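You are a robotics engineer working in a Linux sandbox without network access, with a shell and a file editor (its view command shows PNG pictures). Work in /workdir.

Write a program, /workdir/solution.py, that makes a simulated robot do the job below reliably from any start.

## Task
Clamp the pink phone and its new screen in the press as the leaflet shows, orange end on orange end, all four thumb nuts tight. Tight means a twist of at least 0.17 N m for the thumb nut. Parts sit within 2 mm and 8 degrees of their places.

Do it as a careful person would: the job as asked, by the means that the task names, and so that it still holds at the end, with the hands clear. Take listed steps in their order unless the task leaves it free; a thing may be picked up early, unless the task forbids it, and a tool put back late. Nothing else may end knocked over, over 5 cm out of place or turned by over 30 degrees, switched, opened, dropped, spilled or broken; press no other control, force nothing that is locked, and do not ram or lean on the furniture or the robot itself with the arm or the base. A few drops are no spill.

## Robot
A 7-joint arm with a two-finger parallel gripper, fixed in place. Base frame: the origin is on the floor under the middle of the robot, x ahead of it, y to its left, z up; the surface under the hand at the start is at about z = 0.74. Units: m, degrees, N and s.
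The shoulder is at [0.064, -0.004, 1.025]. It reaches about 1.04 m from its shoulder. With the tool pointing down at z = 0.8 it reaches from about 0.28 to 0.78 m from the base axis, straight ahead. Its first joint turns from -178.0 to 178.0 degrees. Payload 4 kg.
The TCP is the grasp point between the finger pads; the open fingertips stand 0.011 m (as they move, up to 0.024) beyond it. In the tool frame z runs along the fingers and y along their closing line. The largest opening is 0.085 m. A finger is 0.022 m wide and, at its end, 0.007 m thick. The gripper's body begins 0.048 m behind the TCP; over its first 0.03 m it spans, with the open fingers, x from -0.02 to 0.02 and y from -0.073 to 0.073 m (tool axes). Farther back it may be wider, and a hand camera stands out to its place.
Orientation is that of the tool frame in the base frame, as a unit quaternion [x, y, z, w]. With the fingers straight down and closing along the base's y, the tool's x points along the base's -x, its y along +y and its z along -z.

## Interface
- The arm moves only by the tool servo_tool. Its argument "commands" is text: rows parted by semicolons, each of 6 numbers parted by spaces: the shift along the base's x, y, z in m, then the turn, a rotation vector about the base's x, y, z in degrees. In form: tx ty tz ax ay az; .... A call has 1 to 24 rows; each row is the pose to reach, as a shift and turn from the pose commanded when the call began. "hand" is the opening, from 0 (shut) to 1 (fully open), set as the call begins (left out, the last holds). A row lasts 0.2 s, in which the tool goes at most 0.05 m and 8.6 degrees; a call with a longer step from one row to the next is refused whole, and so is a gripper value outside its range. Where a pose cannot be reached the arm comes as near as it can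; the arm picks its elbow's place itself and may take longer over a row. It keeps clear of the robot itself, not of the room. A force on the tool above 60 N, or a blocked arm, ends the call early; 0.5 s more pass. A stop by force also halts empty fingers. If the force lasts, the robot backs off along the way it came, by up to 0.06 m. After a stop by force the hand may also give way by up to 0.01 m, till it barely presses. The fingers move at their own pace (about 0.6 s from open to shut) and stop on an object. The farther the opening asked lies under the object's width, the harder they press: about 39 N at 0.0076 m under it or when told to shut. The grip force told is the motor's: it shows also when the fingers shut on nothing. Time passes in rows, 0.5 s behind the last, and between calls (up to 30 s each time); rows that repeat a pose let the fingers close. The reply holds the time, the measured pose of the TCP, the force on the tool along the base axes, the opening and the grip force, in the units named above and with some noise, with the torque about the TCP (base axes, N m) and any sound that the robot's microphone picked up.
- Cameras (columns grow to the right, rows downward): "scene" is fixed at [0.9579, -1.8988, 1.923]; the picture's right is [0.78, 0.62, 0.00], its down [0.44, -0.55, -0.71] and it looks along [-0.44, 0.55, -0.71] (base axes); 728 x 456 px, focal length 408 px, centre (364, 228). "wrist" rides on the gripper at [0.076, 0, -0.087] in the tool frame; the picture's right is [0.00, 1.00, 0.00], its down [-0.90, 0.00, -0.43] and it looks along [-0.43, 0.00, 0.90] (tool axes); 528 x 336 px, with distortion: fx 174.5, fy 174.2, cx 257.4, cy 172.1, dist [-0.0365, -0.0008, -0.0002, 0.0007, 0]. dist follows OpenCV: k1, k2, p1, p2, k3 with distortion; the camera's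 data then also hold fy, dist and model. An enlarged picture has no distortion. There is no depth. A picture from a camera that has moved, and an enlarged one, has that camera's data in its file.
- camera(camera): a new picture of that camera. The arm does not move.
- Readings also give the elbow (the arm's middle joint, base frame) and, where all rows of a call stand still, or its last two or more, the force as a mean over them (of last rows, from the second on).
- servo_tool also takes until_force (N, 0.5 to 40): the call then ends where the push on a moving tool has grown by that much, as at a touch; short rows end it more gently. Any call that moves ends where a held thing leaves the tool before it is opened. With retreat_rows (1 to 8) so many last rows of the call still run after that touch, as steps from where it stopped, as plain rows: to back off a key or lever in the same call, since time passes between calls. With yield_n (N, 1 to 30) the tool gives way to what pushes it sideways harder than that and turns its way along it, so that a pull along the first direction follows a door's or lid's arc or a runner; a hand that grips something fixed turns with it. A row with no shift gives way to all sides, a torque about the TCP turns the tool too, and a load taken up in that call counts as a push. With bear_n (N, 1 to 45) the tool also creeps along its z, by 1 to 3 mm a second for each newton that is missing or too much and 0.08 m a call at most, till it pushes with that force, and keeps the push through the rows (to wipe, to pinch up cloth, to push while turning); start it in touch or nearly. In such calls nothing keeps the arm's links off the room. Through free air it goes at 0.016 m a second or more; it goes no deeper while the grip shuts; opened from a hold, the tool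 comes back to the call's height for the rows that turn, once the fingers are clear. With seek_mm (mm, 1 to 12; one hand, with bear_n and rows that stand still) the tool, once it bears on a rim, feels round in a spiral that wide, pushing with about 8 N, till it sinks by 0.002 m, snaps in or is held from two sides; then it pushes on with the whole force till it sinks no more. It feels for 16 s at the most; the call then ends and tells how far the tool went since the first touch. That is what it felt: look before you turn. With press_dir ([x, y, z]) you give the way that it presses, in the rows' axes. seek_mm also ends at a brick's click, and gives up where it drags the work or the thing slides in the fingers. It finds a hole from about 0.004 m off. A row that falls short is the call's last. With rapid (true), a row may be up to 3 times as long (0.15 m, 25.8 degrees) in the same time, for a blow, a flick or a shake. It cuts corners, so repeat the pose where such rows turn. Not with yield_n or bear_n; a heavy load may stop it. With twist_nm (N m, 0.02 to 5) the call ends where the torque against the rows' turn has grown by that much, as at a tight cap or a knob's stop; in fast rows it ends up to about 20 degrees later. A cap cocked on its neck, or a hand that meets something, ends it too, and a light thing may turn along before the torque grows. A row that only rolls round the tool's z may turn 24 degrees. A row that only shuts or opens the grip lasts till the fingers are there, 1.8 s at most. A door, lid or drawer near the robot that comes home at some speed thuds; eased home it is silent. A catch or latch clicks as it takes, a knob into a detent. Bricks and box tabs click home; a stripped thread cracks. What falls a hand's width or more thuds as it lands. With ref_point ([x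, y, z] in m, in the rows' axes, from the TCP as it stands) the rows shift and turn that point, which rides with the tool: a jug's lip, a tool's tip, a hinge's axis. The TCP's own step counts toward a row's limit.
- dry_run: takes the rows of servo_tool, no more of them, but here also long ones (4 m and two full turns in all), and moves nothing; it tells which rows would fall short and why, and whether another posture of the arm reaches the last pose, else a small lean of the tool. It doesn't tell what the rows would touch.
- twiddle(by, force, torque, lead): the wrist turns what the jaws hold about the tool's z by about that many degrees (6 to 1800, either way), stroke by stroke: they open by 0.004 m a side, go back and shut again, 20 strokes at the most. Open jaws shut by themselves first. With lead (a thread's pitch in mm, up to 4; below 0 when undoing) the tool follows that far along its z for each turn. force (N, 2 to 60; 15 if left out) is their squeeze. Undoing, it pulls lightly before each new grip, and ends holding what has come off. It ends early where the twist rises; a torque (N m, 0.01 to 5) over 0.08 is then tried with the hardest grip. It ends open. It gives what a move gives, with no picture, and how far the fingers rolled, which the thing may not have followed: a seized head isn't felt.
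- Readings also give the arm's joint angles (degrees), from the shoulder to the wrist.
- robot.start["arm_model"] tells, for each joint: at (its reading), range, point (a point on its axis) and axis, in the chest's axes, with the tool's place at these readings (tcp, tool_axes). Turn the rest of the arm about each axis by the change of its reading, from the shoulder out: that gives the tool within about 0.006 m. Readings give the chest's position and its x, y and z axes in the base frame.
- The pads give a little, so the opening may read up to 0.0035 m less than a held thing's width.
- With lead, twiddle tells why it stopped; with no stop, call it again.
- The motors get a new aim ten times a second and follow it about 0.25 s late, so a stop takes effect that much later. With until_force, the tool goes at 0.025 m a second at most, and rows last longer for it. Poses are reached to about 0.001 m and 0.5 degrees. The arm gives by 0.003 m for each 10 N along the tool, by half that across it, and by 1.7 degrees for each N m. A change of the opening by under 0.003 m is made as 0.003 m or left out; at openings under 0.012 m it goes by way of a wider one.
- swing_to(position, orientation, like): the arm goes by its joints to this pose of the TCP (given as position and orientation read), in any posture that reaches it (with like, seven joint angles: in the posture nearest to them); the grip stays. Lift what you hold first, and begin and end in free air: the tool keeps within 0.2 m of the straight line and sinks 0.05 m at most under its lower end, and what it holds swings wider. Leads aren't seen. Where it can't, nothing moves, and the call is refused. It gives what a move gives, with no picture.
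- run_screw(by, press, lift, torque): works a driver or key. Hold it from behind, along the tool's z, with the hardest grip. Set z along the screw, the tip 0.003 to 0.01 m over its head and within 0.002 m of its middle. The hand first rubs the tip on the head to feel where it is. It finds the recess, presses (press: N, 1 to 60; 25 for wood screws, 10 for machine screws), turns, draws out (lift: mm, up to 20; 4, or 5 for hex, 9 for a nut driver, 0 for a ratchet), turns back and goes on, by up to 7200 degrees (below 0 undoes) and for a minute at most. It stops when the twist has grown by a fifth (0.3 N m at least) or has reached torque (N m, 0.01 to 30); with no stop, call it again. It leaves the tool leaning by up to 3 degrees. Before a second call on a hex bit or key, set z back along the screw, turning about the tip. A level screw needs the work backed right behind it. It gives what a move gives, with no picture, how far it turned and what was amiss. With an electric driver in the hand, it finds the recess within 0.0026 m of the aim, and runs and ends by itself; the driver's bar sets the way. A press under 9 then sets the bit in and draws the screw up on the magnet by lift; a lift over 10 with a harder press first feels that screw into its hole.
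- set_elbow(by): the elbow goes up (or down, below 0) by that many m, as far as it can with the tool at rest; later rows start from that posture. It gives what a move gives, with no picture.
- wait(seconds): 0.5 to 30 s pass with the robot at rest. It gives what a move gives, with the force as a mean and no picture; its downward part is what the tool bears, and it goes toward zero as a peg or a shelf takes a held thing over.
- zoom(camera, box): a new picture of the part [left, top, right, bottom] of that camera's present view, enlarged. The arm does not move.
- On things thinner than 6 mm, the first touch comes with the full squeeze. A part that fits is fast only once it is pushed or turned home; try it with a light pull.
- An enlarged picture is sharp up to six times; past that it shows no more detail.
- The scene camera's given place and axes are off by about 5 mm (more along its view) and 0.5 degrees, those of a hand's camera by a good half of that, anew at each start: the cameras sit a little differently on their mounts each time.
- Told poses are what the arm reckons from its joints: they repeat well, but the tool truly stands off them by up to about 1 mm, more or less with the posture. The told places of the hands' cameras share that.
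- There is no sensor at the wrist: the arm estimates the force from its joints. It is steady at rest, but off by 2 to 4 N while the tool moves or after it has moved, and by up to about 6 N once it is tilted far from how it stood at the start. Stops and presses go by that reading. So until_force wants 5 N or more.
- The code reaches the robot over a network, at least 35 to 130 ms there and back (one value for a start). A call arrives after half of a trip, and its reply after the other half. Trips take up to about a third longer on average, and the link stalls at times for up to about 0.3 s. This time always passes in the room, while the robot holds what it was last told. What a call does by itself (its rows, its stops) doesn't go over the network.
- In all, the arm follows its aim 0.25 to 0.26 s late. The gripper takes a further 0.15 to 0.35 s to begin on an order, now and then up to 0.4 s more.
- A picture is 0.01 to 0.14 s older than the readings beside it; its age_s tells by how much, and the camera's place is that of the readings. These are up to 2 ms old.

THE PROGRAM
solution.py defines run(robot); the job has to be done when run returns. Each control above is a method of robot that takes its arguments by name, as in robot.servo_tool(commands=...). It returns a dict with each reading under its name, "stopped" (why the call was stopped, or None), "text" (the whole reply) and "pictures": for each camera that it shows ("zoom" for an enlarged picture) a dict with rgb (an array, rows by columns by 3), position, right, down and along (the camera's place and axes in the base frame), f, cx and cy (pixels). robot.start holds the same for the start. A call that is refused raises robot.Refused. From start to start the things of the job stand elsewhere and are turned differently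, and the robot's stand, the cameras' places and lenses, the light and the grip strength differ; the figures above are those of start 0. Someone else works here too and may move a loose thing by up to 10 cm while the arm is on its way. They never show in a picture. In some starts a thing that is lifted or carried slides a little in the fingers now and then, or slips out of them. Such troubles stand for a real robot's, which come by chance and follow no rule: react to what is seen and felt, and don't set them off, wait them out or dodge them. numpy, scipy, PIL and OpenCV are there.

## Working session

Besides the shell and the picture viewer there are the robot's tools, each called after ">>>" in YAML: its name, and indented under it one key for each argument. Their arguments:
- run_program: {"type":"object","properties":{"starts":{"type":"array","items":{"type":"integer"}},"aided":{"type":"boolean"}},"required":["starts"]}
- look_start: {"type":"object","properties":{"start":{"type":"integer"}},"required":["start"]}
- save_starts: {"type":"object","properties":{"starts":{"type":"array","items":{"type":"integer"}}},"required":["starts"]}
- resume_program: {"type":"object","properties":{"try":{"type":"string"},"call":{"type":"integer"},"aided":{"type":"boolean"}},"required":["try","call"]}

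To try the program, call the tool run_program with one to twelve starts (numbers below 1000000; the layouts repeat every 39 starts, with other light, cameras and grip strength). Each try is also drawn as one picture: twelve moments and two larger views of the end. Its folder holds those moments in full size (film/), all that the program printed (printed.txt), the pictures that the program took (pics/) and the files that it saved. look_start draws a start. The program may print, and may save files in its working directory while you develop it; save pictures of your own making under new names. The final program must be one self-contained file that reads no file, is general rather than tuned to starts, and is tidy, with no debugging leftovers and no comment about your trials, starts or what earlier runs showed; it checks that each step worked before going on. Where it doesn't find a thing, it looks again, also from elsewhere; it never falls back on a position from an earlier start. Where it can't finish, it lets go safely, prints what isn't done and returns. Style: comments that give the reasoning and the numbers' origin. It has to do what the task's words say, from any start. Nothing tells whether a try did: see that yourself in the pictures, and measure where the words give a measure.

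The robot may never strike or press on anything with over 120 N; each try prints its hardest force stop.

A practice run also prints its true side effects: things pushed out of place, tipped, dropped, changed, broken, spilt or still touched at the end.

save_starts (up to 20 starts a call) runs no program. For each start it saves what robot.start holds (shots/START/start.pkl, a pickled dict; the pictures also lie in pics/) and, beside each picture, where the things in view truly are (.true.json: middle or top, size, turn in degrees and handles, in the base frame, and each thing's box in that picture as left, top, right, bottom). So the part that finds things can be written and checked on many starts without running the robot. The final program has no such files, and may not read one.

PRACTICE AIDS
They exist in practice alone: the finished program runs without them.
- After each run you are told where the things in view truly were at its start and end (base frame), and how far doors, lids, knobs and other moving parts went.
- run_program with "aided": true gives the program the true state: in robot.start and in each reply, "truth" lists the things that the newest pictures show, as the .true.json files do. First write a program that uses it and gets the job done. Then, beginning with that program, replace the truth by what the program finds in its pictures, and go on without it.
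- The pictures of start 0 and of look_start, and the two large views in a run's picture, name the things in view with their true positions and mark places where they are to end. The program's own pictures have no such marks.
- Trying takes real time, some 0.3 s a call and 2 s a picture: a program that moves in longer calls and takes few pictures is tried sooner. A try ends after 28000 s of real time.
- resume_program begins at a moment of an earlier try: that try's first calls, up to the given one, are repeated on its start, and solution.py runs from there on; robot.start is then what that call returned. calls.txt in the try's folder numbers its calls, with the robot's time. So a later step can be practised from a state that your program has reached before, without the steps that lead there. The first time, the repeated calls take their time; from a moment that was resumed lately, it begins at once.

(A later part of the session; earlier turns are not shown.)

```bash
cd /workdir && grep -n "def \|^class " solution.py | sed -n 1,200p
```

```text
21:def frame(rotation=np.eye(3), place=(0, 0, 0)):
27:def turn(vector):
31:def rotvec(rotation):
35:def flat(x=0., y=0., z=0., yaw=0.):
39:def shifted(pose, by):
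43:def inverse(pose):
47:def carry(pose, points):
51:def norm(vectors):
55:def unit(vectors):
59:def arc(cosine):
63:def bearing(vector):
67:def grid(xs, ys=(0,), zs=(0,)):
71:def span(half, step):
78:def outline(hx, hy, radius=0., at=(0, 0)):
89:def circle(radius, at=(0, 0)):
93:def loft(step, *levels):
115:class Shape:
118:    def __init__(self, boxes, edges=()):
125:    def distance(self, points):
137:    def skin(self, step):
148:    def seen_from(self, eye):
164:def mark(line, z, worth=1., step=2.):
172:def prism(hx, hy, radius, height, holes=(), patches=(), step=2.):
193:def press_shape():
207:def block_shape():
208:    def ell(notch):
216:def nut_shape():
228:class Kind:
236:    def __init__(self, name, shape, size, paint, bite, spin):
244:def on_circle(radius, z):
248:def slab(height, *patches):
274:def fingertip(opening):
279:def finger_shape(opening):
295:class Lens:
298:    def __init__(self):
302:class View:
305:    def __init__(self, picture, tool, opening, lens):
324:    def hide(self, corners):
331:    def without(self, bodies):
340:    def camera(self):
343:    def project(self, points):
347:    def scale(self, points):
351:    def read(self, image, points):
358:    def shows(self, points):
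361:    def colour(self, name):
382:    def busy(self):
386:    def clutter(self, known):
391:    def edge_maps(self, tolerance):
404:    def edges(self, shape, pose, others=()):
415:    def normals(self, points, directions):
419:    def nearest_edges(self, points, normals, reach):
436:def gradients(image):
442:def peaks(rows):
446:def across(tensor, nx, ny):
452:def clarity(strength):
458:def search(view, shape, poses, shifts, tolerance, keep=5, others=()):
499:class Fit:
506:    def __init__(self, pose, support=0., score=-np.inf):
510:def fit(views, shape, pose, doubt, reaches=(2, 1.2, .7, .5), others=(), axes=np.eye(3), calibrate=False):
561:def painted(view, kind, pose):
574:def attitudes(kind, tumbled=False):
588:def settle(views, kind, poses, doubt, others=(), axes=np.eye(3), reaches=(2.5, 1.5, 1, .7, .5)):
602:def tilted(pose, rolls, pitches, yaws):
606:def close_fit(views, kind, near, tumbled=False, others=()):
619:def plan_view(view, image, level, step):
630:def disc_mean(image, inner, outer):
637:def spot_small(view, kind, table):
660:def spot_long(view, kind, level):
675:def spot(view, kind, table):
694:def spot_fallen(view, kind, table, solids):
698:    def clearance(points):
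728:def spot_mats(view, table):
734:def spot_press(view, table):
749:def search_about(view, press, reach, angle):
755:def spot_leaflets(views, press):
793:def leaflet_body(half, foot):
799:def leaflet_corners(half, foot):
813:class Mishap(Exception):
817:class Stopped(Mishap):
821:class Unfinished(Exception):
825:def wrist(poses):
830:def attitude(heading, lean=np.zeros(3)):
835:def lookout(side, lean=10):
841:def split(pose):
848:def line(start, goal, step=45.):
860:def forearm(poses):
867:def strain(poses):
882:class Arm:
885:    def __init__(self, robot):
889:    def note(self, reply):
897:    def align(self, views):
907:    def follow(self, poses, **options):
912:    def pressed(self):
916:    def move(self, *goals, **options):
941:    def feel(self, goal, force=7, slow=np.inf, pace=1.2, **options):
954:    def grip(self, opening):
957:    def swing(self, goal):
965:    def wound_up(self):
970:    def unroll(self):
976:    def raise_elbow(self):
983:    def look(self, point, half):
1004:class Part:
1005:    def __init__(self, kind, pose, likeness=1., tumbled=False):
1010:    def place(self):
1013:    def teetering(self):
1018:class Seat:
1021:    def __init__(self, kind, x, y, bottom, yaw, guided):
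1025:def cheapest(costs, *extras):
1042:def closeness(gap):
1047:def approach_strain(tools):
1052:def hand_points(opening):
1058:def grasps(kind):
1091:def stances(kind, grasp):
1099:class Bench:
1102:    def __init__(self, press):
1113:    def table(self):
1117:    def raised(self, by):
1125:    def covers(self, place):
1130:    def stock(self, kind):
1133:    def book(self, part, seat):
1137:    def built(self, but=None):
1142:    def gap(self, points, but=None):
1157:    def hand_cost(self, tool, opening, but=None):
1162:    def route(self, start, goal, points):
1179:    def vantage(self, point, distance, slant, now, heading=None):
1192:        def hidden(k):
1202:    def seating(self, seats, grasp, now=None):
1217:    def grasping(self, part, seats, view, now):
1232:        def afterwards(k):
1239:        def ground(k):
1251:    def dragging(self, part, view):
1271:        def shoving(way):
1278:        def cost(shift):
1296:    def resting(self, kind, grasp, now):
1319:        def taken(pose):
1351:class Job:
1352:    def __init__(self, robot):
1359:    def missing(self):
1364:    def travel(self, goal, opening=None):
1388:    def look(self, point, half):
1394:    def visit(self, point, distance, slant, half, heading=None, opening=None):
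1400:    def find_press(self):
1414:    def measure_press(self):
1445:    def tour(self, tiles, half):
1451:    def survey(self):
1466:    def take_stock(self, views, kinds, tumbled):
1488:    def choose(self, kind):
1505:    def locate(self, part, views):
1529:    def drag(self, part):
1546:    def take(self, part, seats, above):
1573:    def pinch(self, part, tool):
1593:    def check_grasp(self):
1612:    def let_go(self):
1616:    def put_down(self):
1628:    def fit_press(self, views, near, doubt, reaches):
1632:    def look_past(self, view):
1636:    def check_press(self, seat):
1649:    def press_has_moved(self):
1666:    def deliver(self, seats):
1687:    def set_in(self, seat, tool):
1703:    def tighten(self, seat):
1727:    def unscrew(self):
1734:    def sits(self, seat):
1750:    def mount(self, seats):
1779:    def review(self):
1793:    def persist(self, action, *arguments, tries=3):
1801:    def get_bearings(self):
1805:    def work(self):
1814:    def leave(self):
1822:def run(robot):
```

```bash
cd /workdir && sed -n 1,20p solution.py; echo ...; sed -n 1349,1829p solution.py
```

```text
"""Clamps a phone and its new screen in the screen press, step by step as its leaflet shows.

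Every part is found by fitting its shape to the wrist camera's pictures: first in a survey of the
bench, then from close by before the grasp, again in the fingers over its seat and once more when
it has been let go. Lengths are in mm and angles in degrees; poses are 4 x 4 matrices.
"""
import re
from contextlib import contextmanager, suppress
from copy import copy
from functools import lru_cache

import cv2
import numpy as np
from scipy.spatial.transform import Rotation

X, Y, Z = np.eye(3)


# ---------------------------------------------------------------- poses

...


class Job:
    def __init__(self, robot):
        self.arm, self.bench = Arm(robot), None
        self.held, self.grasp = None, None  # the kind in the fingers, and the tool's pose in that part's frame
        self.strays = []  # (place, tumbled): a part has left this place and is to be looked for round it
        self.doubted = []  # places where a close look has not borne out a sighting
        self.twist = TIGHT  # what the nuts get; more once the grip's strength is known

    def missing(self):
        return [seat for seat in SEATS if not self.bench or seat not in self.bench.seated]

    # ---- getting about

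    def travel(self, goal, opening=None):
        arm, options = self.arm, {}
        points = hand_points(round(max(arm.opening, opening or 0)))
        if self.held:
            points = np.vstack([points, carry(inverse(self.grasp), self.held.skin)])
        arm.unroll()
        if arm.wound_up():
            post = lookout(np.clip(bearing(wrist(arm.pose)), -15, 60))
            with suppress(Mishap):  # it may well fall short sideways; only the height matters for a swing
                arm.move(*self.bench.route(arm.pose, frame(arm.pose[:3, :3], post[:3, 3]), points))
            if arm.pose[2, 3] > post[2, 3] - 30:
                arm.swing(post)
        way = self.bench.route(arm.pose, goal, points)
        if opening is not None:  # the fingers move only once they are clear of what they have let go
            arm.move(way.pop(0))
            options['hand'] = opening / FULL_OPENING
        try:
            arm.move(*way, **options)
        except Stopped:
            if not self.held or arm.squeeze > 5:  # no slip, so something unseen may be in the way
                self.bench.floor = min(self.bench.floor + 25, 400)
            raise
        arm.raise_elbow()

    def look(self, point, half):
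        view = self.arm.look(point, half)
        for leaflet in self.bench.leaflets_seen:
            view.hide(leaflet_corners(*leaflet))
        return view

    def visit(self, point, distance, slant, half, heading=None, opening=None):
        self.travel(self.bench.vantage(point, distance, slant, self.arm.pose, heading), opening)
        return self.look(point, half)

    # ---- finding the work

    def find_press(self):
        """Looks about from high over the bench and the leaflets, ahead of the robot and to its sides."""
        arm = self.arm
        for side in (25, 60, -15, -55):
            with suppress(arm.robot.Refused):
                arm.swing(lookout(side))
                for lean in (10, 35):
                    arm.move(lookout(side, lean))
                    press = spot_press(arm.look((arm.pose @ MOUNT @ flat(z=400))[:3, 3], 400), TABLE)
                    if press is not None:
                        self.bench = Bench(press)
                        return
        raise Mishap('the press is not in sight')

    def measure_press(self):
        """Fixes the press's pose and the camera's error together, from five sides and a touch on its pad."""
        arm, bench = self.arm, self.bench
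        with bench.raised(250):  # where the leaflets stand is known only roughly as yet
            view = self.visit(bench.press[:3, 3], 330, 12, 150, bearing(bench.press[:3, 0]) + 270)
        press = spot_press(view, bench.table)
        if press is None:
            raise Mishap('the press is not where it seemed')
        bench.press, yaw = press, bearing(press[:3, 0])
        grey = np.median(view.read(view.rgb, carry(press, grid(span(90, 6), (-75, -55, 55, 75)))), axis=0)
        arm.lens.white = (grey / grey.mean()).astype(np.float32)
        # Two distances and slants tell an error of the camera's place from one of its axes.
        views = [self.visit(press[:3, 3], *((280, -5) if way % 90 else (200, 20)), 85, yaw + way)
                 for way in range(180, 361, 45)]
        arm.align(views)
        press = search_about(views[2], press, 12, 4)[0]
        pad = frame(attitude(yaw + 360), press[:3, 3] + (PAD_HEIGHT + fingertip(0)) * Z)
        self.travel(shifted(pad, 25 * Z), opening=0)
        if arm.feel(shifted(pad, -20 * Z), force=6, pace=2) < 2:
            raise Mishap('the pad was not felt')
        # On a nut the pads hold 0.014 N m for each newton of this empty grip; if they slip, they jolt the press.
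        self.twist = float(np.clip(.012 * arm.squeeze, TIGHT + .03, TIGHT + .12))
        arm.move(shifted(arm.pose, 6 * Z))
        arm.feel(shifted(arm.pose, -9 * Z), force=6, pace=.5)
        press[2, 3] = arm.pose[2, 3] - fingertip(0) - PAD_HEIGHT + .35  # the soft pad gives by that much
        found = fit(views, PRESS, press, (10, 10, .1, .3, .3, 3), (6, 5, 4, 3, 2, 1.5, 1, 1, .7, .7), calibrate=True)
        if found.support < .45:
            arm.lens.error = np.eye(4)
            raise Mishap('the press does not match its pictures')
        bench.press = flat(*found.pose[:3, 3], bearing(found.pose[:3, 0]))

    def tour(self, tiles, half):
        """Pictures of the bench round these places in the press's frame."""
        press = self.bench.press
        return [self.visit(carry(press, (*tile, -BASE_HEIGHT)), 380, 12, half, bearing(press[:3, 0]) + 270, opening=40)
                for tile in tiles]

    def survey(self):
        """Takes stock of the bench round the press; the last picture looks past the right edge of its leaflet."""
        bench = self.bench
        views = self.tour([(-170, 60), (-170, -125), (60, -125), (60, 60), (280, -125), (280, 60), (330, 230)], 150)
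        if not bench.leaflets_seen:
            leaflets = spot_leaflets(views, bench.press)
            bench.leaflets_seen = leaflets
            bench.leaflets = leaflets or bench.leaflets
            for view in views:
                for leaflet in leaflets:
                    view.hide(leaflet_corners(*leaflet))
        bench.mats = np.vstack([spot_mats(view, bench.table) for view in views])
        bench.loose = []
        self.take_stock(views, {seat.kind for seat in self.missing()}, tumbled=False)

    def take_stock(self, views, kinds, tumbled):
        """Adds what the views show of these kinds to the loose parts, the likeliest first."""
        bench = self.bench
        for kind in kinds:
            seen = []
            for view in views:
                view = view.without([carry(bench.press @ seat.pose, seat.kind.skin) for seat in bench.seated
                                     if seat.kind is kind or kind.long and seat.kind.long and not tumbled])
                if tumbled:
                    seen += spot_fallen(view, kind, bench.table, bench.built())
                else:
                    seen += spot(view, kind, bench.table)
            for likeness, pose in sorted(seen, key=lambda sighting: -sighting[0]):
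                doubts = sum(norm((place - pose[:3, 3])[:2]) < 10 for place in self.doubted)
                new = all(norm((part.place - pose[:3, 3])[:2]) > .8 * kind.size[1] for part in bench.stock(kind))
                if new and likeness > (.55 if tumbled else .45) and doubts < 2 and bench.covers(pose[:3, 3]):
                    bench.loose.append(Part(kind, pose, likeness - .2 * doubts, bool(tumbled or doubts)))
            # There are only so many of each: the rest are look-alikes.
            count = sum(seat.kind is kind for seat in self.missing())
            for part in sorted(bench.stock(kind), key=lambda part: -part.likeness)[count:]:
                bench.loose.remove(part)

    def choose(self, kind):
        """The next part of this kind. One that has strayed is looked for first, as it may be in the way."""
        bench = self.bench
        while self.strays:
            place, tumbled = self.strays.pop()
            self.take_stock([self.visit(np.r_[place[:2], bench.table], 330, 5, 150, opening=40)], [kind], tumbled)
        if not bench.stock(kind):
            self.survey()
        if not bench.stock(kind):  # further out, from other places, and lying any way up
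            tiles = [(-190, 150), (-190, -40), (-60, -200), (170, -200), (60, -30), (380, -30), (280, 260)]
            self.take_stock(self.tour(tiles, 190), [kind], tumbled=True)
        if not bench.stock(kind):
            raise Mishap(f'no {kind.name} is in sight')
        return max(bench.stock(kind), key=lambda part: part.likeness + part.tumbled - .6 * len(part.missed))

    # ---- taking a part

    def locate(self, part, views):
        """Fits the part to close pictures; it has strayed if the newest does not show it there."""
        kind, table = part.kind, self.bench.table
        others = self.bench.built() if part.tumbled else ()
        found = close_fit(views, kind, part.pose, part.tumbled, others)
        if (found.support < (.62 if len(views) == 1 else .5)
                or fit(views[-1:], kind.shape, found.pose, [.3] * 6, [.7], others).support < .45):
            self.bench.loose.remove(part)
            # A sighting that would lie inside the press is of something on top of it.
            on_press = PRESS.distance(carry(inverse(self.bench.press), part.place)) < 0
            self.strays.append((part.place, part.tumbled or on_press))
            self.doubted.append(part.place)
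            raise Mishap(f'the {kind.name} is not where it was')
        pose = found.pose
        if kind is BUFFER and pose[2, 2] < 0:  # it is the same either way up
            pose = pose @ frame(turn(180 * X))
        # What lies flat lies on a known level, which is surer than the pictures' depth.
        levels = table + kind.size[2] / 2 + np.array([0, BOARD_HEIGHT] + [RISER_HEIGHT] * kind.long)
        level = levels[np.abs(levels - pose[2, 3]).argmin()]
        if arc(pose[2, 2]) < (10 if len(views) == 1 else 3.5) and abs(level - pose[2, 3]) < 2.6:
            pose = flat(*pose[:2, 3], level, bearing(pose[:3, 0]))
            pose = fit(views, kind.shape, pose, (2, 2, .01, .01, .01, 2), (1.5, 1, .7, .5)).pose
        part.pose = pose

    def drag(self, part):
        """Gets a part out of an awkward place: the pads stick better than the bench, so a light press moves it."""
        arm = self.arm
        tool, shift = self.bench.dragging(part, self.visit(part.place, 330, 5, 150))
        self.travel(tool @ flat(z=-HOVER), opening=0)
        arm.feel(tool @ flat(z=10), force=5, slow=28)
        if part.teetering():  # pushed at its top, it falls on a flat side
            top = arm.pose
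            arm.move(shifted(top, 6 * Z), shifted(top, 6 * Z - 1.4 * shift))
            arm.feel(shifted(top, -4 * Z - 1.4 * shift), force=5)
            arm.feel(shifted(arm.pose, 2 * shift), force=6, pace=2)
        else:
            arm.follow(line(arm.pose, shifted(arm.pose, shift), 4), bear_n=5, press_dir=[0, 0, -1])
        arm.move(arm.pose @ flat(z=-30))
        self.bench.loose.remove(part)
        self.strays.append((part.place + shift, part.tumbled))

    def take(self, part, seats, above):
        """Plans the grasp with the view from above, looks again from where the hand will come down, and grips."""
        arm, bench, kind = self.arm, self.bench, part.kind
        width, views = kind.size[1], [above]
        for _ in range(4):
            tool, grasp = bench.grasping(part, seats, above, arm.pose)
            if tool is None or len(part.missed) > 2:
                self.drag(part)
                raise Mishap(f'the {kind.name} could not be gripped where it lay')
            settled = len(views) > 1 and norm(rotvec(tool[:3, :3] @ arm.pose[:3, :3].T)) < 20
            self.travel(tool @ flat(z=-HOVER))
            if settled:
                break
            views[1:] = [self.look(part.place, kind.shape.radius + 12)]
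            self.locate(part, views)
        if not self.pinch(part, tool):
            arm.grip(width + PLAY)
            arm.move(tool @ flat(z=-HOVER))
            part.missed.append(tool)
            part.tumbled = True
            raise Mishap(f'the fingers missed the {kind.name}')
        bench.loose.remove(part)
        if kind.long and abs(part.place[2] - kind.size[2] / 2 - bench.table - RISER_HEIGHT) < .5:
            bench.risers.append((kind.riser, part.pose @ flat(z=-kind.size[2] / 2)))
        error = (inverse(tool) @ arm.pose)[:3, 3]
        self.held, self.grasp = kind, grasp @ flat(error[0], 0, error[2])

    def pinch(self, part, tool):
        """Comes down along the tool's axis and shuts the fingers; tells whether they hold the part."""
        arm, kind = self.arm, part.kind
        width, height = kind.size[1:]
        tight = width - 4  # 4 mm under the width presses with some 19 N
        short = arm.feel(tool, force=8, slow=height + 5, pace=2)
        if kind is SCREEN and part.place[2] < self.bench.table + BOARD_HEIGHT + height:
            # Off its riser it is so thin that the pads ride over it unless their tips bear on the ground.
            arm.feel(shifted(tool, -5 * Z), force=5, pace=.5)
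            arm.follow([arm.pose] * 8, hand=tight / FULL_OPENING, bear_n=6)
        elif short < height - kind.bite - 4:
            if short > 1:  # a fingertip has met something, but enough of the part is left above it
                arm.move(arm.pose @ flat(z=-1.5))
            arm.grip(tight)
            if 2 < arm.squeeze < 10:  # the fingers are on it, but have stopped before they press
                arm.grip(tight - 3)
            if kind is NUT and norm(carry(inverse(self.bench.press), part.place)[:2] - STUDS).min() < 10:
                self.unscrew()  # it can be that near a stud's axis only by being on it
        return arm.squeeze > 8 and abs(arm.opening - width) < 3.5

    def check_grasp(self):
        """Measures how the part lies in the fingers: it may have slid along the pads or swung between them."""
        arm, shape = self.arm, self.held.shape
        expected, axes = arm.pose @ inverse(self.grasp), arm.pose[:3, :3]
        view = arm.look(expected[:3, 3], shape.radius + 8)
        kept = fit([view], shape, expected, (1.5, .5, .3, .5, 1, 1), (1.5, 1, .7, .5), axes=axes)
        swung = [frame(turn(swing * axes[:, 1]) @ expected[:3, :3], expected[:3, 3])
                 for swing in span(45, 2.5 if self.held.long else 5)]
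        shifts = grid(span(12, 1), [0], range(-4, 13)) @ axes.T
        guesses = [expected] + search(view, shape, [expected], shifts, 1) + search(view, shape, swung, shifts, 1)
        slid = max((fit([view], shape, guess, (2, .5, 2, 2, 4, 1), (1.5, 1, .7, .5), axes=axes) for guess in guesses),
                   key=lambda found: found.score)
        # A faint edge may make a wrong pose seem a little better; a true slide shows the more, the longer it is.
        slide = norm(carry(slid.pose, self.held.skin) - carry(kept.pose, self.held.skin)).max()
        found = slid if slid.support > kept.support + np.clip(.02 * slide, .03, .15) else kept
        if found.support < .4:
            raise Mishap(f'the {self.held.name} cannot be made out in the fingers')
        self.grasp = inverse(found.pose) @ arm.pose

    def let_go(self):
        kind, self.held = self.held, None
        self.arm.grip(kind.size[1] + PLAY)

    def put_down(self):
        arm, bench, kind = self.arm, self.bench, self.held
        pose = bench.resting(kind, self.grasp, arm.pose)
        tool = pose @ self.grasp
        self.travel(shifted(tool, 20 * Z))
        arm.feel(shifted(tool, -8 * Z), force=6)
        self.let_go()
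        arm.move(arm.pose @ flat(z=-30))
        bench.loose.append(Part(kind, pose, tumbled=True))

    # ---- setting a part in

    def fit_press(self, views, near, doubt, reaches):
        others = [(shape, near @ inverse(self.bench.press) @ pose) for shape, pose in self.bench.built()[1:]]
        return fit(views, PRESS, near, doubt, reaches, others)

    def look_past(self, view):
        """The view less what a held part hides."""
        return view.without([carry(self.arm.pose @ inverse(self.grasp), self.held.skin)]) if self.held else view

    def check_press(self, seat):
        """Finds the press anew from the posture that is to set the part in, as the arm's error depends on it."""
        bench = self.bench
        view = self.look_past(self.look((bench.press @ seat.pose)[:3, 3] * .6 + bench.press[:3, 3] * .4, 80))
        found = self.fit_press([view], bench.press, (1, 1, .2, .01, .01, .3), (2, 1.2, .8, .7))
        if found.support > .35:
            return found.pose
        here = self.arm.pose
        if self.press_has_moved():  # grey on grey may show that little, so it need not have
            raise Mishap('the press has been moved')
        self.travel(here)
        return bench.press

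    def press_has_moved(self):
        """Finds it anew, as far round as someone may have moved it, with the hand higher than its studs."""
        bench, best = self.bench, Fit(None)
        with bench.raised(BASE_HEIGHT + STUD_TIP):
            views = [self.look_past(self.visit(bench.press[:3, 3], 300, -10, 170, bearing(bench.press[:3, 0]) + way))
                     for way in (225, 315)]
        for view in views:
            for guess in search_about(view, bench.press, 110, 44):
                found = self.fit_press(views, guess, (5, 5, .01, .01, .01, 3), (4, 3, 2, 1.5, 1, 1))
                best = max(best, found, key=lambda found: found.score)
        if best.support < .45:
            raise Mishap('the press is not in sight')
        moved = abs(carry(best.pose, 80 * np.eye(3)) - carry(bench.press, 80 * np.eye(3))).max() > 1.5
        if moved:
            bench.press = best.pose
        return moved

    def deliver(self, seats):
        """Sets the held part on one of the seats and returns which."""
        arm, bench = self.arm, self.bench
        for _ in range(3):
            _, seat, tool = bench.seating(seats, self.grasp, arm.pose)
            if seat is None:
                break
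            self.travel(shifted(tool, (seat.guided + 12) * Z))
            self.check_grasp()
            press = self.check_press(seat)
            _, seat, tool = bench.seating([seat], self.grasp, arm.pose)
            if seat is None:
                break
            tool = press @ inverse(bench.press) @ tool
            if self.set_in(seat, tool):
                return seat
            arm.move(shifted(tool, (seat.guided + 12) * Z))
        kind = self.held
        self.put_down()
        raise Mishap(f'the {kind.name} has to be taken anew')

    def set_in(self, seat, tool):
        """Lowers the part on its seat; tells whether it went in."""
        arm = self.arm
        arm.move(shifted(tool, (seat.guided + 8) * Z))
        beyond = shifted(tool, -1.5 * Z)
        short = arm.feel(beyond) - 1.5
        if seat.kind is NUT:  # it goes 1.5 mm onto the tip; if it seems too high, a pull tells whether it has caught
            return short < seat.guided + 1 or arm.feel(shifted(arm.pose, 8 * Z), force=7, pace=.6) > 2
        if short > seat.guided - 2.5:  # it stands on the rim
            arm.follow([arm.pose] * 2, bear_n=10, seek_mm=4)
            short = arm.pose[2, 3] - tool[2, 3]
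        if 1.5 < short < seat.guided - 1:  # it is in but rubs: push on from where it has been led to
            arm.feel(shifted(arm.pose, -(short + 1.5) * Z), force=12)
            short = arm.pose[2, 3] - tool[2, 3]
        return short < .45 * seat.guided

    def tighten(self, seat):
        """Turns the nut between the fingers down its stud (1 mm pitch); tells whether the twist has risen.

        A rise that comes too early is tried once more; if it holds, the look afterwards tells
        whether the nut is down or cocked.
        """
        arm, turns, rises = self.arm, 0, 0
        self.held = None
        # The tips end 1 mm above the wheel's lower edge, as each call follows the nut down by 2.5 mm.
        place = (self.bench.press @ seat.pose)[:3, 3] + (fingertip(NUT.size[1]) + .5) * Z
        for _ in range(6):
            stopped = arm.note(arm.robot.twiddle(by=900, lead=1, torque=self.twist)) or ''
            turns += arm.reply['fingers rolled'] / 360
            slipped = re.search(r'at about ([\d.]+) N m', stopped)
            if 'rose to the torque' in stopped or slipped and float(slipped[1]) > TIGHT:
                rises += 1
                if turns > THREAD or rises > 1:
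                    return True
            elif 'nothing' in stopped:  # the nut has left the fingers
                break
            elif turns > 1.5 and arm.opening > NUT.size[1] + 4:
                arm.move(frame(attitude(split(arm.pose)[0]), place))
        return False

    def unscrew(self):
        """Takes off the nut between the fingers."""
        for _ in range(3):
            self.arm.note(self.arm.robot.twiddle(by=-1200, lead=-1, force=40))
            if self.arm.squeeze > 5:
                return

    def sits(self, seat):
        """Looks whether the part lies on its seat; in doubt it looks from above too.

        A part that rests on a rim is 4 mm high or more at one end; pictures tell heights to 2 mm.
        """
        bench, kind, pose = self.bench, seat.kind, self.bench.press @ seat.pose
        views = [self.look(pose[:3, 3], kind.shape.radius + 12)]
        for needed in (.68, .6):
            found = fit(views, kind.shape, pose, (.5, .5, 2, 1, 1, 1), (2, 1.2, .7, .7), bench.built(but=seat))
            off = carry(found.pose, kind.skin) - carry(pose, kind.skin)
            if found.support > needed and abs(off[:, 2]).max() < 2.6 and norm(off.mean(0)[:2]) < 2:
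                return True
            if len(views) == 1:
                views.append(self.visit(pose[:3, 3], 200, 15, kind.shape.radius + 12))
        return False

    def mount(self, seats):
        """Brings a part to one of the seats. After a mishap it goes on from how things then stand."""
        arm, bench, kind = self.arm, self.bench, seats[0].kind
        if self.held and arm.squeeze < 5:
            print(f'The {kind.name} has slipped out.')
            self.strays.append(((arm.pose @ inverse(self.grasp))[:3, 3], True))
            self.let_go()
        if not self.held:
            part = self.choose(kind)
            above = self.visit(part.place, 200, 0, max(45, kind.shape.radius + 15), opening=kind.size[1] + PLAY)
            self.locate(part, [above])
            for seat in seats:  # it may have fallen into place
                if kind is not NUT and norm(part.place - (bench.press @ seat.pose)[:3, 3]) < 3 and self.sits(seat):
                    return bench.book(part, seat)
            self.take(part, seats, above)
        seat = self.deliver(seats)
        part = Part(kind, bench.press @ seat.pose, tumbled=True)
        bench.loose.append(part)  # till it is seen on its seat
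        fast = kind is not NUT or self.tighten(seat)
        if self.held:
            self.let_go()
        self.persist(arm.move, shifted(arm.pose, 45 * Z))
        if not (fast and self.persist(self.sits, seat)):
            moved = self.press_has_moved()  # it stands loose on the bench, so the hand may have shifted it
            part.pose = bench.press @ seat.pose
            if not (fast and moved and self.persist(self.sits, seat)):
                raise Mishap(f'the {kind.name} is not on its seat' if fast else 'the thumb nut has not come tight')
        return bench.book(part, seat)

    def review(self):
        """Tightening a nut may jolt a buffer off another stud; such a one is put on the list again."""
        bench = self.bench
        for seat, nut in zip(BUFFERS, NUTS):
            if seat in bench.seated and nut not in bench.seated:
                # From over the middle the studs are seen at 20 degrees, so that a buffer's height shows.
                self.travel(bench.vantage(carry(bench.press, STUD_TIP * Z), 150, 0, self.arm.pose))
                if not (self.sits(seat) or self.press_has_moved() and self.sits(seat)):
                    print('A buffer has left its stud.')
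                    bench.seated.remove(seat)
                    bench.loose.append(Part(BUFFER, bench.press @ seat.pose, tumbled=True))

    # ---- the whole

    def persist(self, action, *arguments, tries=3):
        for _ in range(tries):
            try:
                return action(*arguments)
            except (Mishap, self.arm.robot.Refused, ValueError) as mishap:  # the last: a picture with nothing to fit
                print(f'A step has failed: {mishap}.')
        raise Unfinished(f'a step has failed {tries} times')

    def get_bearings(self):
        self.find_press()
        self.measure_press()

    def work(self):
        self.persist(self.get_bearings)
        self.persist(self.survey)
        while missing := self.missing():  # it ends: each round seats a part, and only four lead to a review
            step = next(step for step in STEPS if missing[0] in step)
            self.persist(self.mount, [seat for seat in step if seat in missing], tries=12)
            if step[0].kind is NUT:
                self.persist(self.review)

    def leave(self):
        """Puts down what is held and takes the hand clear."""
        if self.held and self.arm.squeeze > 5:
            self.put_down()
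        if self.bench:
            self.arm.move(shifted(self.arm.pose, 60 * Z))


def run(robot):
    job = Job(robot)
    try:
        job.work()
    except Exception as trouble:  # whatever it is, the hand still has to let go and leave
        print(f'Not done, as {trouble}:', ', '.join(seat.kind.name for seat in job.missing()))
    with suppress(Unfinished):
        job.persist(job.leave)
```

```bash
cd /workdir && sed -n 805,1100p solution.py
```

```text
# Lengths are those of the arm's model; the camera's mount is as its data give it.

SHOULDER = np.array([60., 0., 1025.])
UPPER_ARM, FOREARM, WRIST_TO_TCP, FULL_OPENING = 420.8, 314.3, 309.5, 85.
MOUNT = frame(np.array([[0, 1, 0], [-.9026, 0, -.4305], [-.4305, 0, .9026]]).T, (76, 0, -87))
DOWN = np.diag([-1., 1., -1.])


class Mishap(Exception):
    """A step went wrong, and can be tried afresh."""


class Stopped(Mishap):
    """A move was cut short: the hand has met something, or lost what it held."""


class Unfinished(Exception):
    """The job cannot go on."""


def wrist(poses):
    """From the shoulder to the wrist."""
    return poses[..., :3, 3] - WRIST_TO_TCP * poses[..., :3, 2] - SHOULDER


def attitude(heading, lean=np.zeros(3)):
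    """The tool pointing down with the camera behind it as seen along `heading`, then leant."""
    return turn(lean) @ turn(heading * Z) @ DOWN


def lookout(side, lean=10):
    """A pose on this side of the robot that is higher than the leaflets, the camera facing outward."""
    out = turn(side * Z) @ X
    return frame(attitude(side + 180, lean * np.cross(out, Z)), SHOULDER + 420 * out + 55 * Z)


def split(pose):
    """Heading and lean of a tool pose, the heading counted so that it never passes the last joint's stop."""
    lean = unit(np.cross(Z, -pose[:3, 2])) * arc(-pose[2, 2])
    side = bearing(wrist(pose))
    return side + (bearing(turn(-lean) @ -pose[:3, 0]) - side) % 360, lean


def line(start, goal, step=45.):
    """Poses on the straight way to the goal, within the 50 mm and 8.6 degrees that a row may take."""
    (heading, lean), (last_heading, last_lean) = split(start), split(goal)
    shift = goal[:3, 3] - start[:3, 3]
    roll = last_heading - heading - (bearing(wrist(goal)) - bearing(wrist(start)))
    if abs(roll) > 345:  # both lie at the stop, on either side of where the count begins anew
        last_heading -= 360 * np.sign(roll)
    count = 1 + int(max(norm(shift) / step, (abs(last_heading - heading) + norm(last_lean - lean)) / 8))
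    return [frame(attitude(heading + t * (last_heading - heading), lean + t * (last_lean - lean)),
                  start[:3, 3] + t * shift) for t in np.arange(1, count + 1) / count]


def forearm(poses):
    """The forearm's direction with the elbow straight above the line from shoulder to wrist."""
    stretch, out = norm(wrist(poses))[..., None], unit(wrist(poses))
    cosine = np.clip((FOREARM ** 2 + stretch ** 2 - UPPER_ARM ** 2) / (2 * FOREARM * stretch), -1, 1)
    return out * cosine - unit(Z - out * out[..., 2:]) * np.sqrt(1 - cosine ** 2)


def strain(poses):
    """A cost for the arm's posture: near 0 where it is easy, 10 at the limits and infinite beyond.

    The elbow's range allows a stretch of 243 to 735 mm, the wrist bends by 117 degrees and rolls by
    175; the limits here leave room for an elbow that is not quite upright.
    """
    stretch, left = norm(wrist(poses)), unit(np.cross(Z, wrist(poses)))
    along, fingers = forearm(poses), poses[..., :3, 2]
    hinge = np.cross(along, fingers)
    hinge = unit(hinge * np.sign((hinge * left).sum(-1))[..., None] + .1 * left)
    roll, bend = arc(-(hinge * poses[..., :3, 1]).sum(-1)), arc((along * fingers).sum(-1))
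    excess = np.max([(stretch - 700) / 26, (300 - stretch) / 35, (roll - 120) / 38, (bend - 98) / 12], axis=0)
    return np.where(excess < 1, 10 * np.maximum(excess, 0) ** 2 + roll / 90, np.inf)


class Arm:
    """The robot's controls in mm and poses. Rows count from the measured pose, so errors do not add up."""

    def __init__(self, robot):
        self.robot, self.lens, self.bias, self.cramped = robot, Lens(), np.zeros(3), False
        self.note(robot.start)

    def note(self, reply):
        """Takes in a reply and returns why the call was stopped, if it was."""
        self.reply = reply
        place = np.multiply(reply['position'], 1000) + self.bias
        self.pose = frame(Rotation.from_quat(reply['orientation']).as_matrix(), place)
        self.opening, self.squeeze = 1000 * reply['grip_width'], reply['gripper_force']
        return reply['stopped']

    def align(self, views):
        """Finds the constant offset of the tool's readings from the camera's, by views with several headings.

        Their difference is the mount, which turns with the tool, plus that offset, which does not.
        """
        terms = np.vstack([np.c_[view.tool[:3, :3], X, Y] for view in views])
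        differences = np.concatenate([(view.told - view.tool)[:3, 3] for view in views])
        self.bias[:2] += np.linalg.lstsq(terms, differences, rcond=None)[0][3:]
        self.note(self.reply)

    def follow(self, poses, **options):
        rows = [np.r_[(pose - self.pose)[:3, 3] / 1000, rotvec(pose[:3, :3] @ self.pose[:3, :3].T)] for pose in poses]
        commands = ';'.join(' '.join(f'{value:.5f}' for value in row) for row in rows)
        return self.note(self.robot.servo_tool(commands=commands, **options))

    def pressed(self):
        """Whether something pushes on the hand: in free air the reading stays under 8 N."""
        return norm(self.reply['contact_force']) > 12

    def move(self, *goals, **options):
        """Goes through free air, 20 rows to a call so that no call turns by 180 degrees."""
        goals, misses = list(goals), 0
        while goals:
            rows = []
            while goals and len(rows) < 20:
                rows += line(rows[-1] if rows else self.pose, goals[0])
                if len(rows) <= 20:
                    goals.pop(0)
            rows = rows[:20]
            stopped = self.follow(rows + rows[-1:] * (not goals), **options)
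            if stopped:
                raise Stopped(stopped)
            # An arm that began under load ends off by as much as it gave; a second go makes that good.
            # A row that cannot be reached ends the call, be it only for its turn.
            error = inverse(rows[-1]) @ self.pose
            if norm(error[:3, 3]) > (25 if goals else 2) or norm(rotvec(error[:3, :3])) > 15:
                goals, misses = goals or rows[-1:], misses + 1
                if self.pressed():
                    self.follow(line(self.pose, shifted(self.pose, 20 * unit(np.array(self.reply['contact_force'])))))
                    raise Stopped('something is in the way')
                if misses > 2:
                    self.cramped = True
                    raise Mishap('the arm fell short')

    def feel(self, goal, force=7, slow=np.inf, pace=1.2, **options):
        """Goes straight to the goal or to a touch; returns how far short it ended, along the way.

        The last `slow` mm go at `pace` mm a row. A stop acts 0.25 s late and the arm gives
        3 mm for 10 N, so 1.2 mm a row adds some 5 N to the touch.
        """
        way = goal[:3, 3] - self.pose[:3, 3]
        near = shifted(goal, -unit(way) * min(slow, norm(way)))
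        rows = line(self.pose, near, 20)
        rows += line(near, goal, max(pace, min(slow, norm(way)) / (23 - len(rows))))
        self.follow(rows, until_force=force, **options)
        return (goal[:3, 3] - self.pose[:3, 3]) @ unit(way)

    def grip(self, opening):
        self.follow([self.pose], hand=np.clip(opening / FULL_OPENING, 0, 1))

    def swing(self, goal):
        """Goes by the joints into the posture with the elbow up and the forearm unrolled."""
        side = bearing(wrist(goal))
        like = [side, 20, 0, 80, 0, 80, split(goal)[0] - side - 180]
        self.note(self.robot.swing_to(position=(goal[:3, 3] / 1000).tolist(), like=[float(angle) for angle in like],
                                      orientation=Rotation.from_matrix(goal[:3, :3]).as_quat().tolist()))
        self.cramped = False

    def wound_up(self):
        """A way near the base, or with the wrist stretched, may turn the shoulder or the forearm half round."""
        angles = self.reply['joint angles']
        return self.cramped or abs(angles[0] - bearing(wrist(self.pose))) > 70 or abs(angles[4]) > 110

    def unroll(self):
        """Turning a nut leaves the last joint so near a stop that the heading does not tell which one."""
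        roll = self.reply['joint angles'][6]
        if abs(roll) > 150 or abs(split(self.pose)[0] - bearing(wrist(self.pose)) - 180) > 165:
            self.follow([shifted(self.pose, 15 * Z) @ flat(yaw=np.sign(roll) * by) for by in np.r_[0:57:8, 56]])

    def raise_elbow(self):
        """The elbow wanders sideways on long ways, which eats up the wrist's range."""
        highest = (SHOULDER + wrist(self.pose) - FOREARM * forearm(self.pose))[2]
        sag = highest - 1000 * self.reply['elbow'][2]
        if sag > 15:
            self.note(self.robot.set_elbow(by=float(sag / 1000)))

    def look(self, point, half):
        """An enlarged picture that shows `half` mm and more round the point (6 times at most: no more detail)."""
        local = carry(inverse(self.pose @ MOUNT), point)
        reach = np.clip(half / local[2] * 174.5, 28, 168) * np.array([528 / 336, 1])
        middle = np.clip(local[:2] / local[2] * 174.5 + (257.4, 172.1), reach, (528, 336) - reach)
        reply = self.robot.zoom(camera='wrist', box=[round(edge) for edge in np.r_[middle - reach, middle + reach]])
        return View(reply['pictures']['zoom'], self.pose, self.opening, self.lens)


# ---------------------------------------------------------------- planning
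# Every choice is the cheapest of many poses. A cost of 1 is as bad as one degree of lean of the tool.

PLAY = 9.  # the fingers come down and let go this much wider than the part
HOVER = 55.  # how far back along its axis the tool stands for the last look before a grasp
DRAG = 80.  # how far a part is dragged that cannot be gripped where it lies
# In the press's frame: the shelf unit that stands off the bench's front left corner, with room to spare.
SHELF = Shape([(-600, -470, 0, 300, 300, 2000, 0)])
LEAN = 56.  # the most that the tool leans: beyond it the wrist comes too near the bench
RESTAGE = 70.  # the cost of having to put a part down and take it anew: more than any lean


class Part:
    def __init__(self, kind, pose, likeness=1., tumbled=False):
        self.kind, self.pose, self.likeness, self.tumbled = kind, pose, likeness, tumbled
        self.missed = []  # the tool's poses at grasps that have failed

    @property
    def place(self):
        return self.pose[:3, 3]

    def teetering(self):
        """Whether it stands so that no pad can get at its lower side: a bar on edge, a block on its notch."""
        return abs(self.pose[2, 1]) > .8 if self.kind is BAR else self.kind is BLOCK and self.pose[2, :2].min() > .5


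class Seat:
    """Where a part belongs on the press, and over how many mm of its way down it is guided."""

    def __init__(self, kind, x, y, bottom, yaw, guided):
        self.kind, self.pose, self.guided = kind, flat(x, y, bottom + kind.size[2] / 2, yaw), guided


def cheapest(costs, *extras):
    """The least of costs[k] plus extra(k) for all extras, and its k (None if all are infinite).

    The extras are dear, so they are worked out only as long as k can still win by 1 or more.
    """
    least, choice = np.inf, None
    for k in np.argsort(costs):
        total = costs[k]
        if total >= least - 1:
            break
        for extra in extras:
            total += extra(k) if total < least else 0
        if total < least:
            least, choice = total, k
    return least, choice


def closeness(gap):
    """A cost for passing something by this gap: slight from 6 mm on, as places are good to 1 or 2 mm."""
    return 60 * np.exp(-gap / 2) if gap > .5 else np.inf


def approach_strain(tools):
    return np.maximum(strain(tools), strain(tools @ flat(z=-HOVER)))


@lru_cache(None)
def hand_points(opening):
    fingers = finger_shape(opening).boxes
    return np.vstack([Shape(fingers[[0, 1, 2, 4, 5, 6]]).skin(6), Shape(fingers[[3, 7]]).skin(15), HAND_BODY])


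@lru_cache(None)
def grasps(kind):
    """Ways to take a part: the tool's poses in its frame as it comes, the same once it holds, and their costs.

    The pads always close on its sides, never on top and bottom. A hand that comes rolled squares up
    a block as it shuts, and a long part about half way; a round one needs no roll.
    """
    depth, width = kind.size[2] / 2 - kind.bite, kind.size[1]
    pitches, lifts = np.r_[-15:35:5, 40:341:10], np.arange(0, depth + 1.6, 2)
    if kind.long:
        angles, offsets = grid((0, 180), span(40, 5), span(12, 4)), grid(np.r_[span(40, 8), -52, 52], (0, 1.5, 3))
    elif kind.spin:
        angles, offsets = grid(range(0, 360, 90), pitches, span(16, 8)), grid(span(5, 5), lifts)
    else:
        angles, offsets = grid(range(0, 360, 10), pitches), grid(span(4, 4), lifts)
    angles, (shift, lift, _) = np.repeat(angles, len(offsets), 0), np.tile(offsets, (len(angles), 1)).T
    along = Rotation.from_euler('z', angles[:, :1], degrees=True).apply(X)
    # A small part that lies on its side is as high as it is wide, and the tips go deeper by that.
    deeper = (not kind.long) * (width - kind.size[2]) / 2 * np.sin(np.radians(angles[:, 1])) ** 2
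    back = fingertip(width) - depth - deeper + lift
    coming, squared = np.tile(np.eye(4), (2, len(angles), 1, 1))
    for poses, rolled in ((coming, 1), (squared, kind.long / 2)):
        poses[:, :3, :3] = Rotation.from_euler('ZYX', angles * (1, 1, rolled), degrees=True).as_matrix() @ DOWN
        poses[:, :3, 3] = shift[:, None] * along - back[:, None] * poses[:, :3, 2]
    # The share of each side's height that its pad covers: a rolled hand has one pad ride high.
    middle, half = kind.shape.boxes[0, [2, 5]]
    flanks = (np.cross(Z, along)[:, None, None] * np.array([-width / 2, width / 2])[:, None, None]
              + (middle + half * np.linspace(-.95, .95, 20))[:, None] * Z
              + (kind.long * shift[:, None] * along - coming[:, :3, 3])[:, None, None]) @ coming[:, None, :3, :3]
    cover = ((abs(flanks[..., 0]) < 11) & (flanks[..., 2] < fingertip(width))).mean(2).min(1)
    costs = arc(-squared[:, 2, 2]) + 3 * abs(angles[:, 2]) + abs(shift) / (2 if kind.long else .5) + 2 * lift
    return coming, squared, np.where(cover * 2 * half > min(4, half), costs + 40 * (1 - cover), np.inf)


def stances(kind, grasp):
    """The ways in which a held part can be put down, turned about the closing line, as its poses over the ground."""
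    tilts = (0, -30, 30) if kind.long else (0, -90, 90, 180)
    ways = [frame(turn(tilt * unit(grasp[:3, 1] * (1, 1, 0)))) for tilt in tilts]
    ways = [shifted(way, -Z * carry(way, kind.skin)[:, 2].min()) for way in ways]
    return [way for way in ways if arc(-(way @ grasp)[2, 2]) < LEAN and carry(way @ grasp, HAND_BODY)[:, 2].min() > 15]


class Bench:
    """What is known to lie where, and the poses and ways that keep the hand clear of it."""
```

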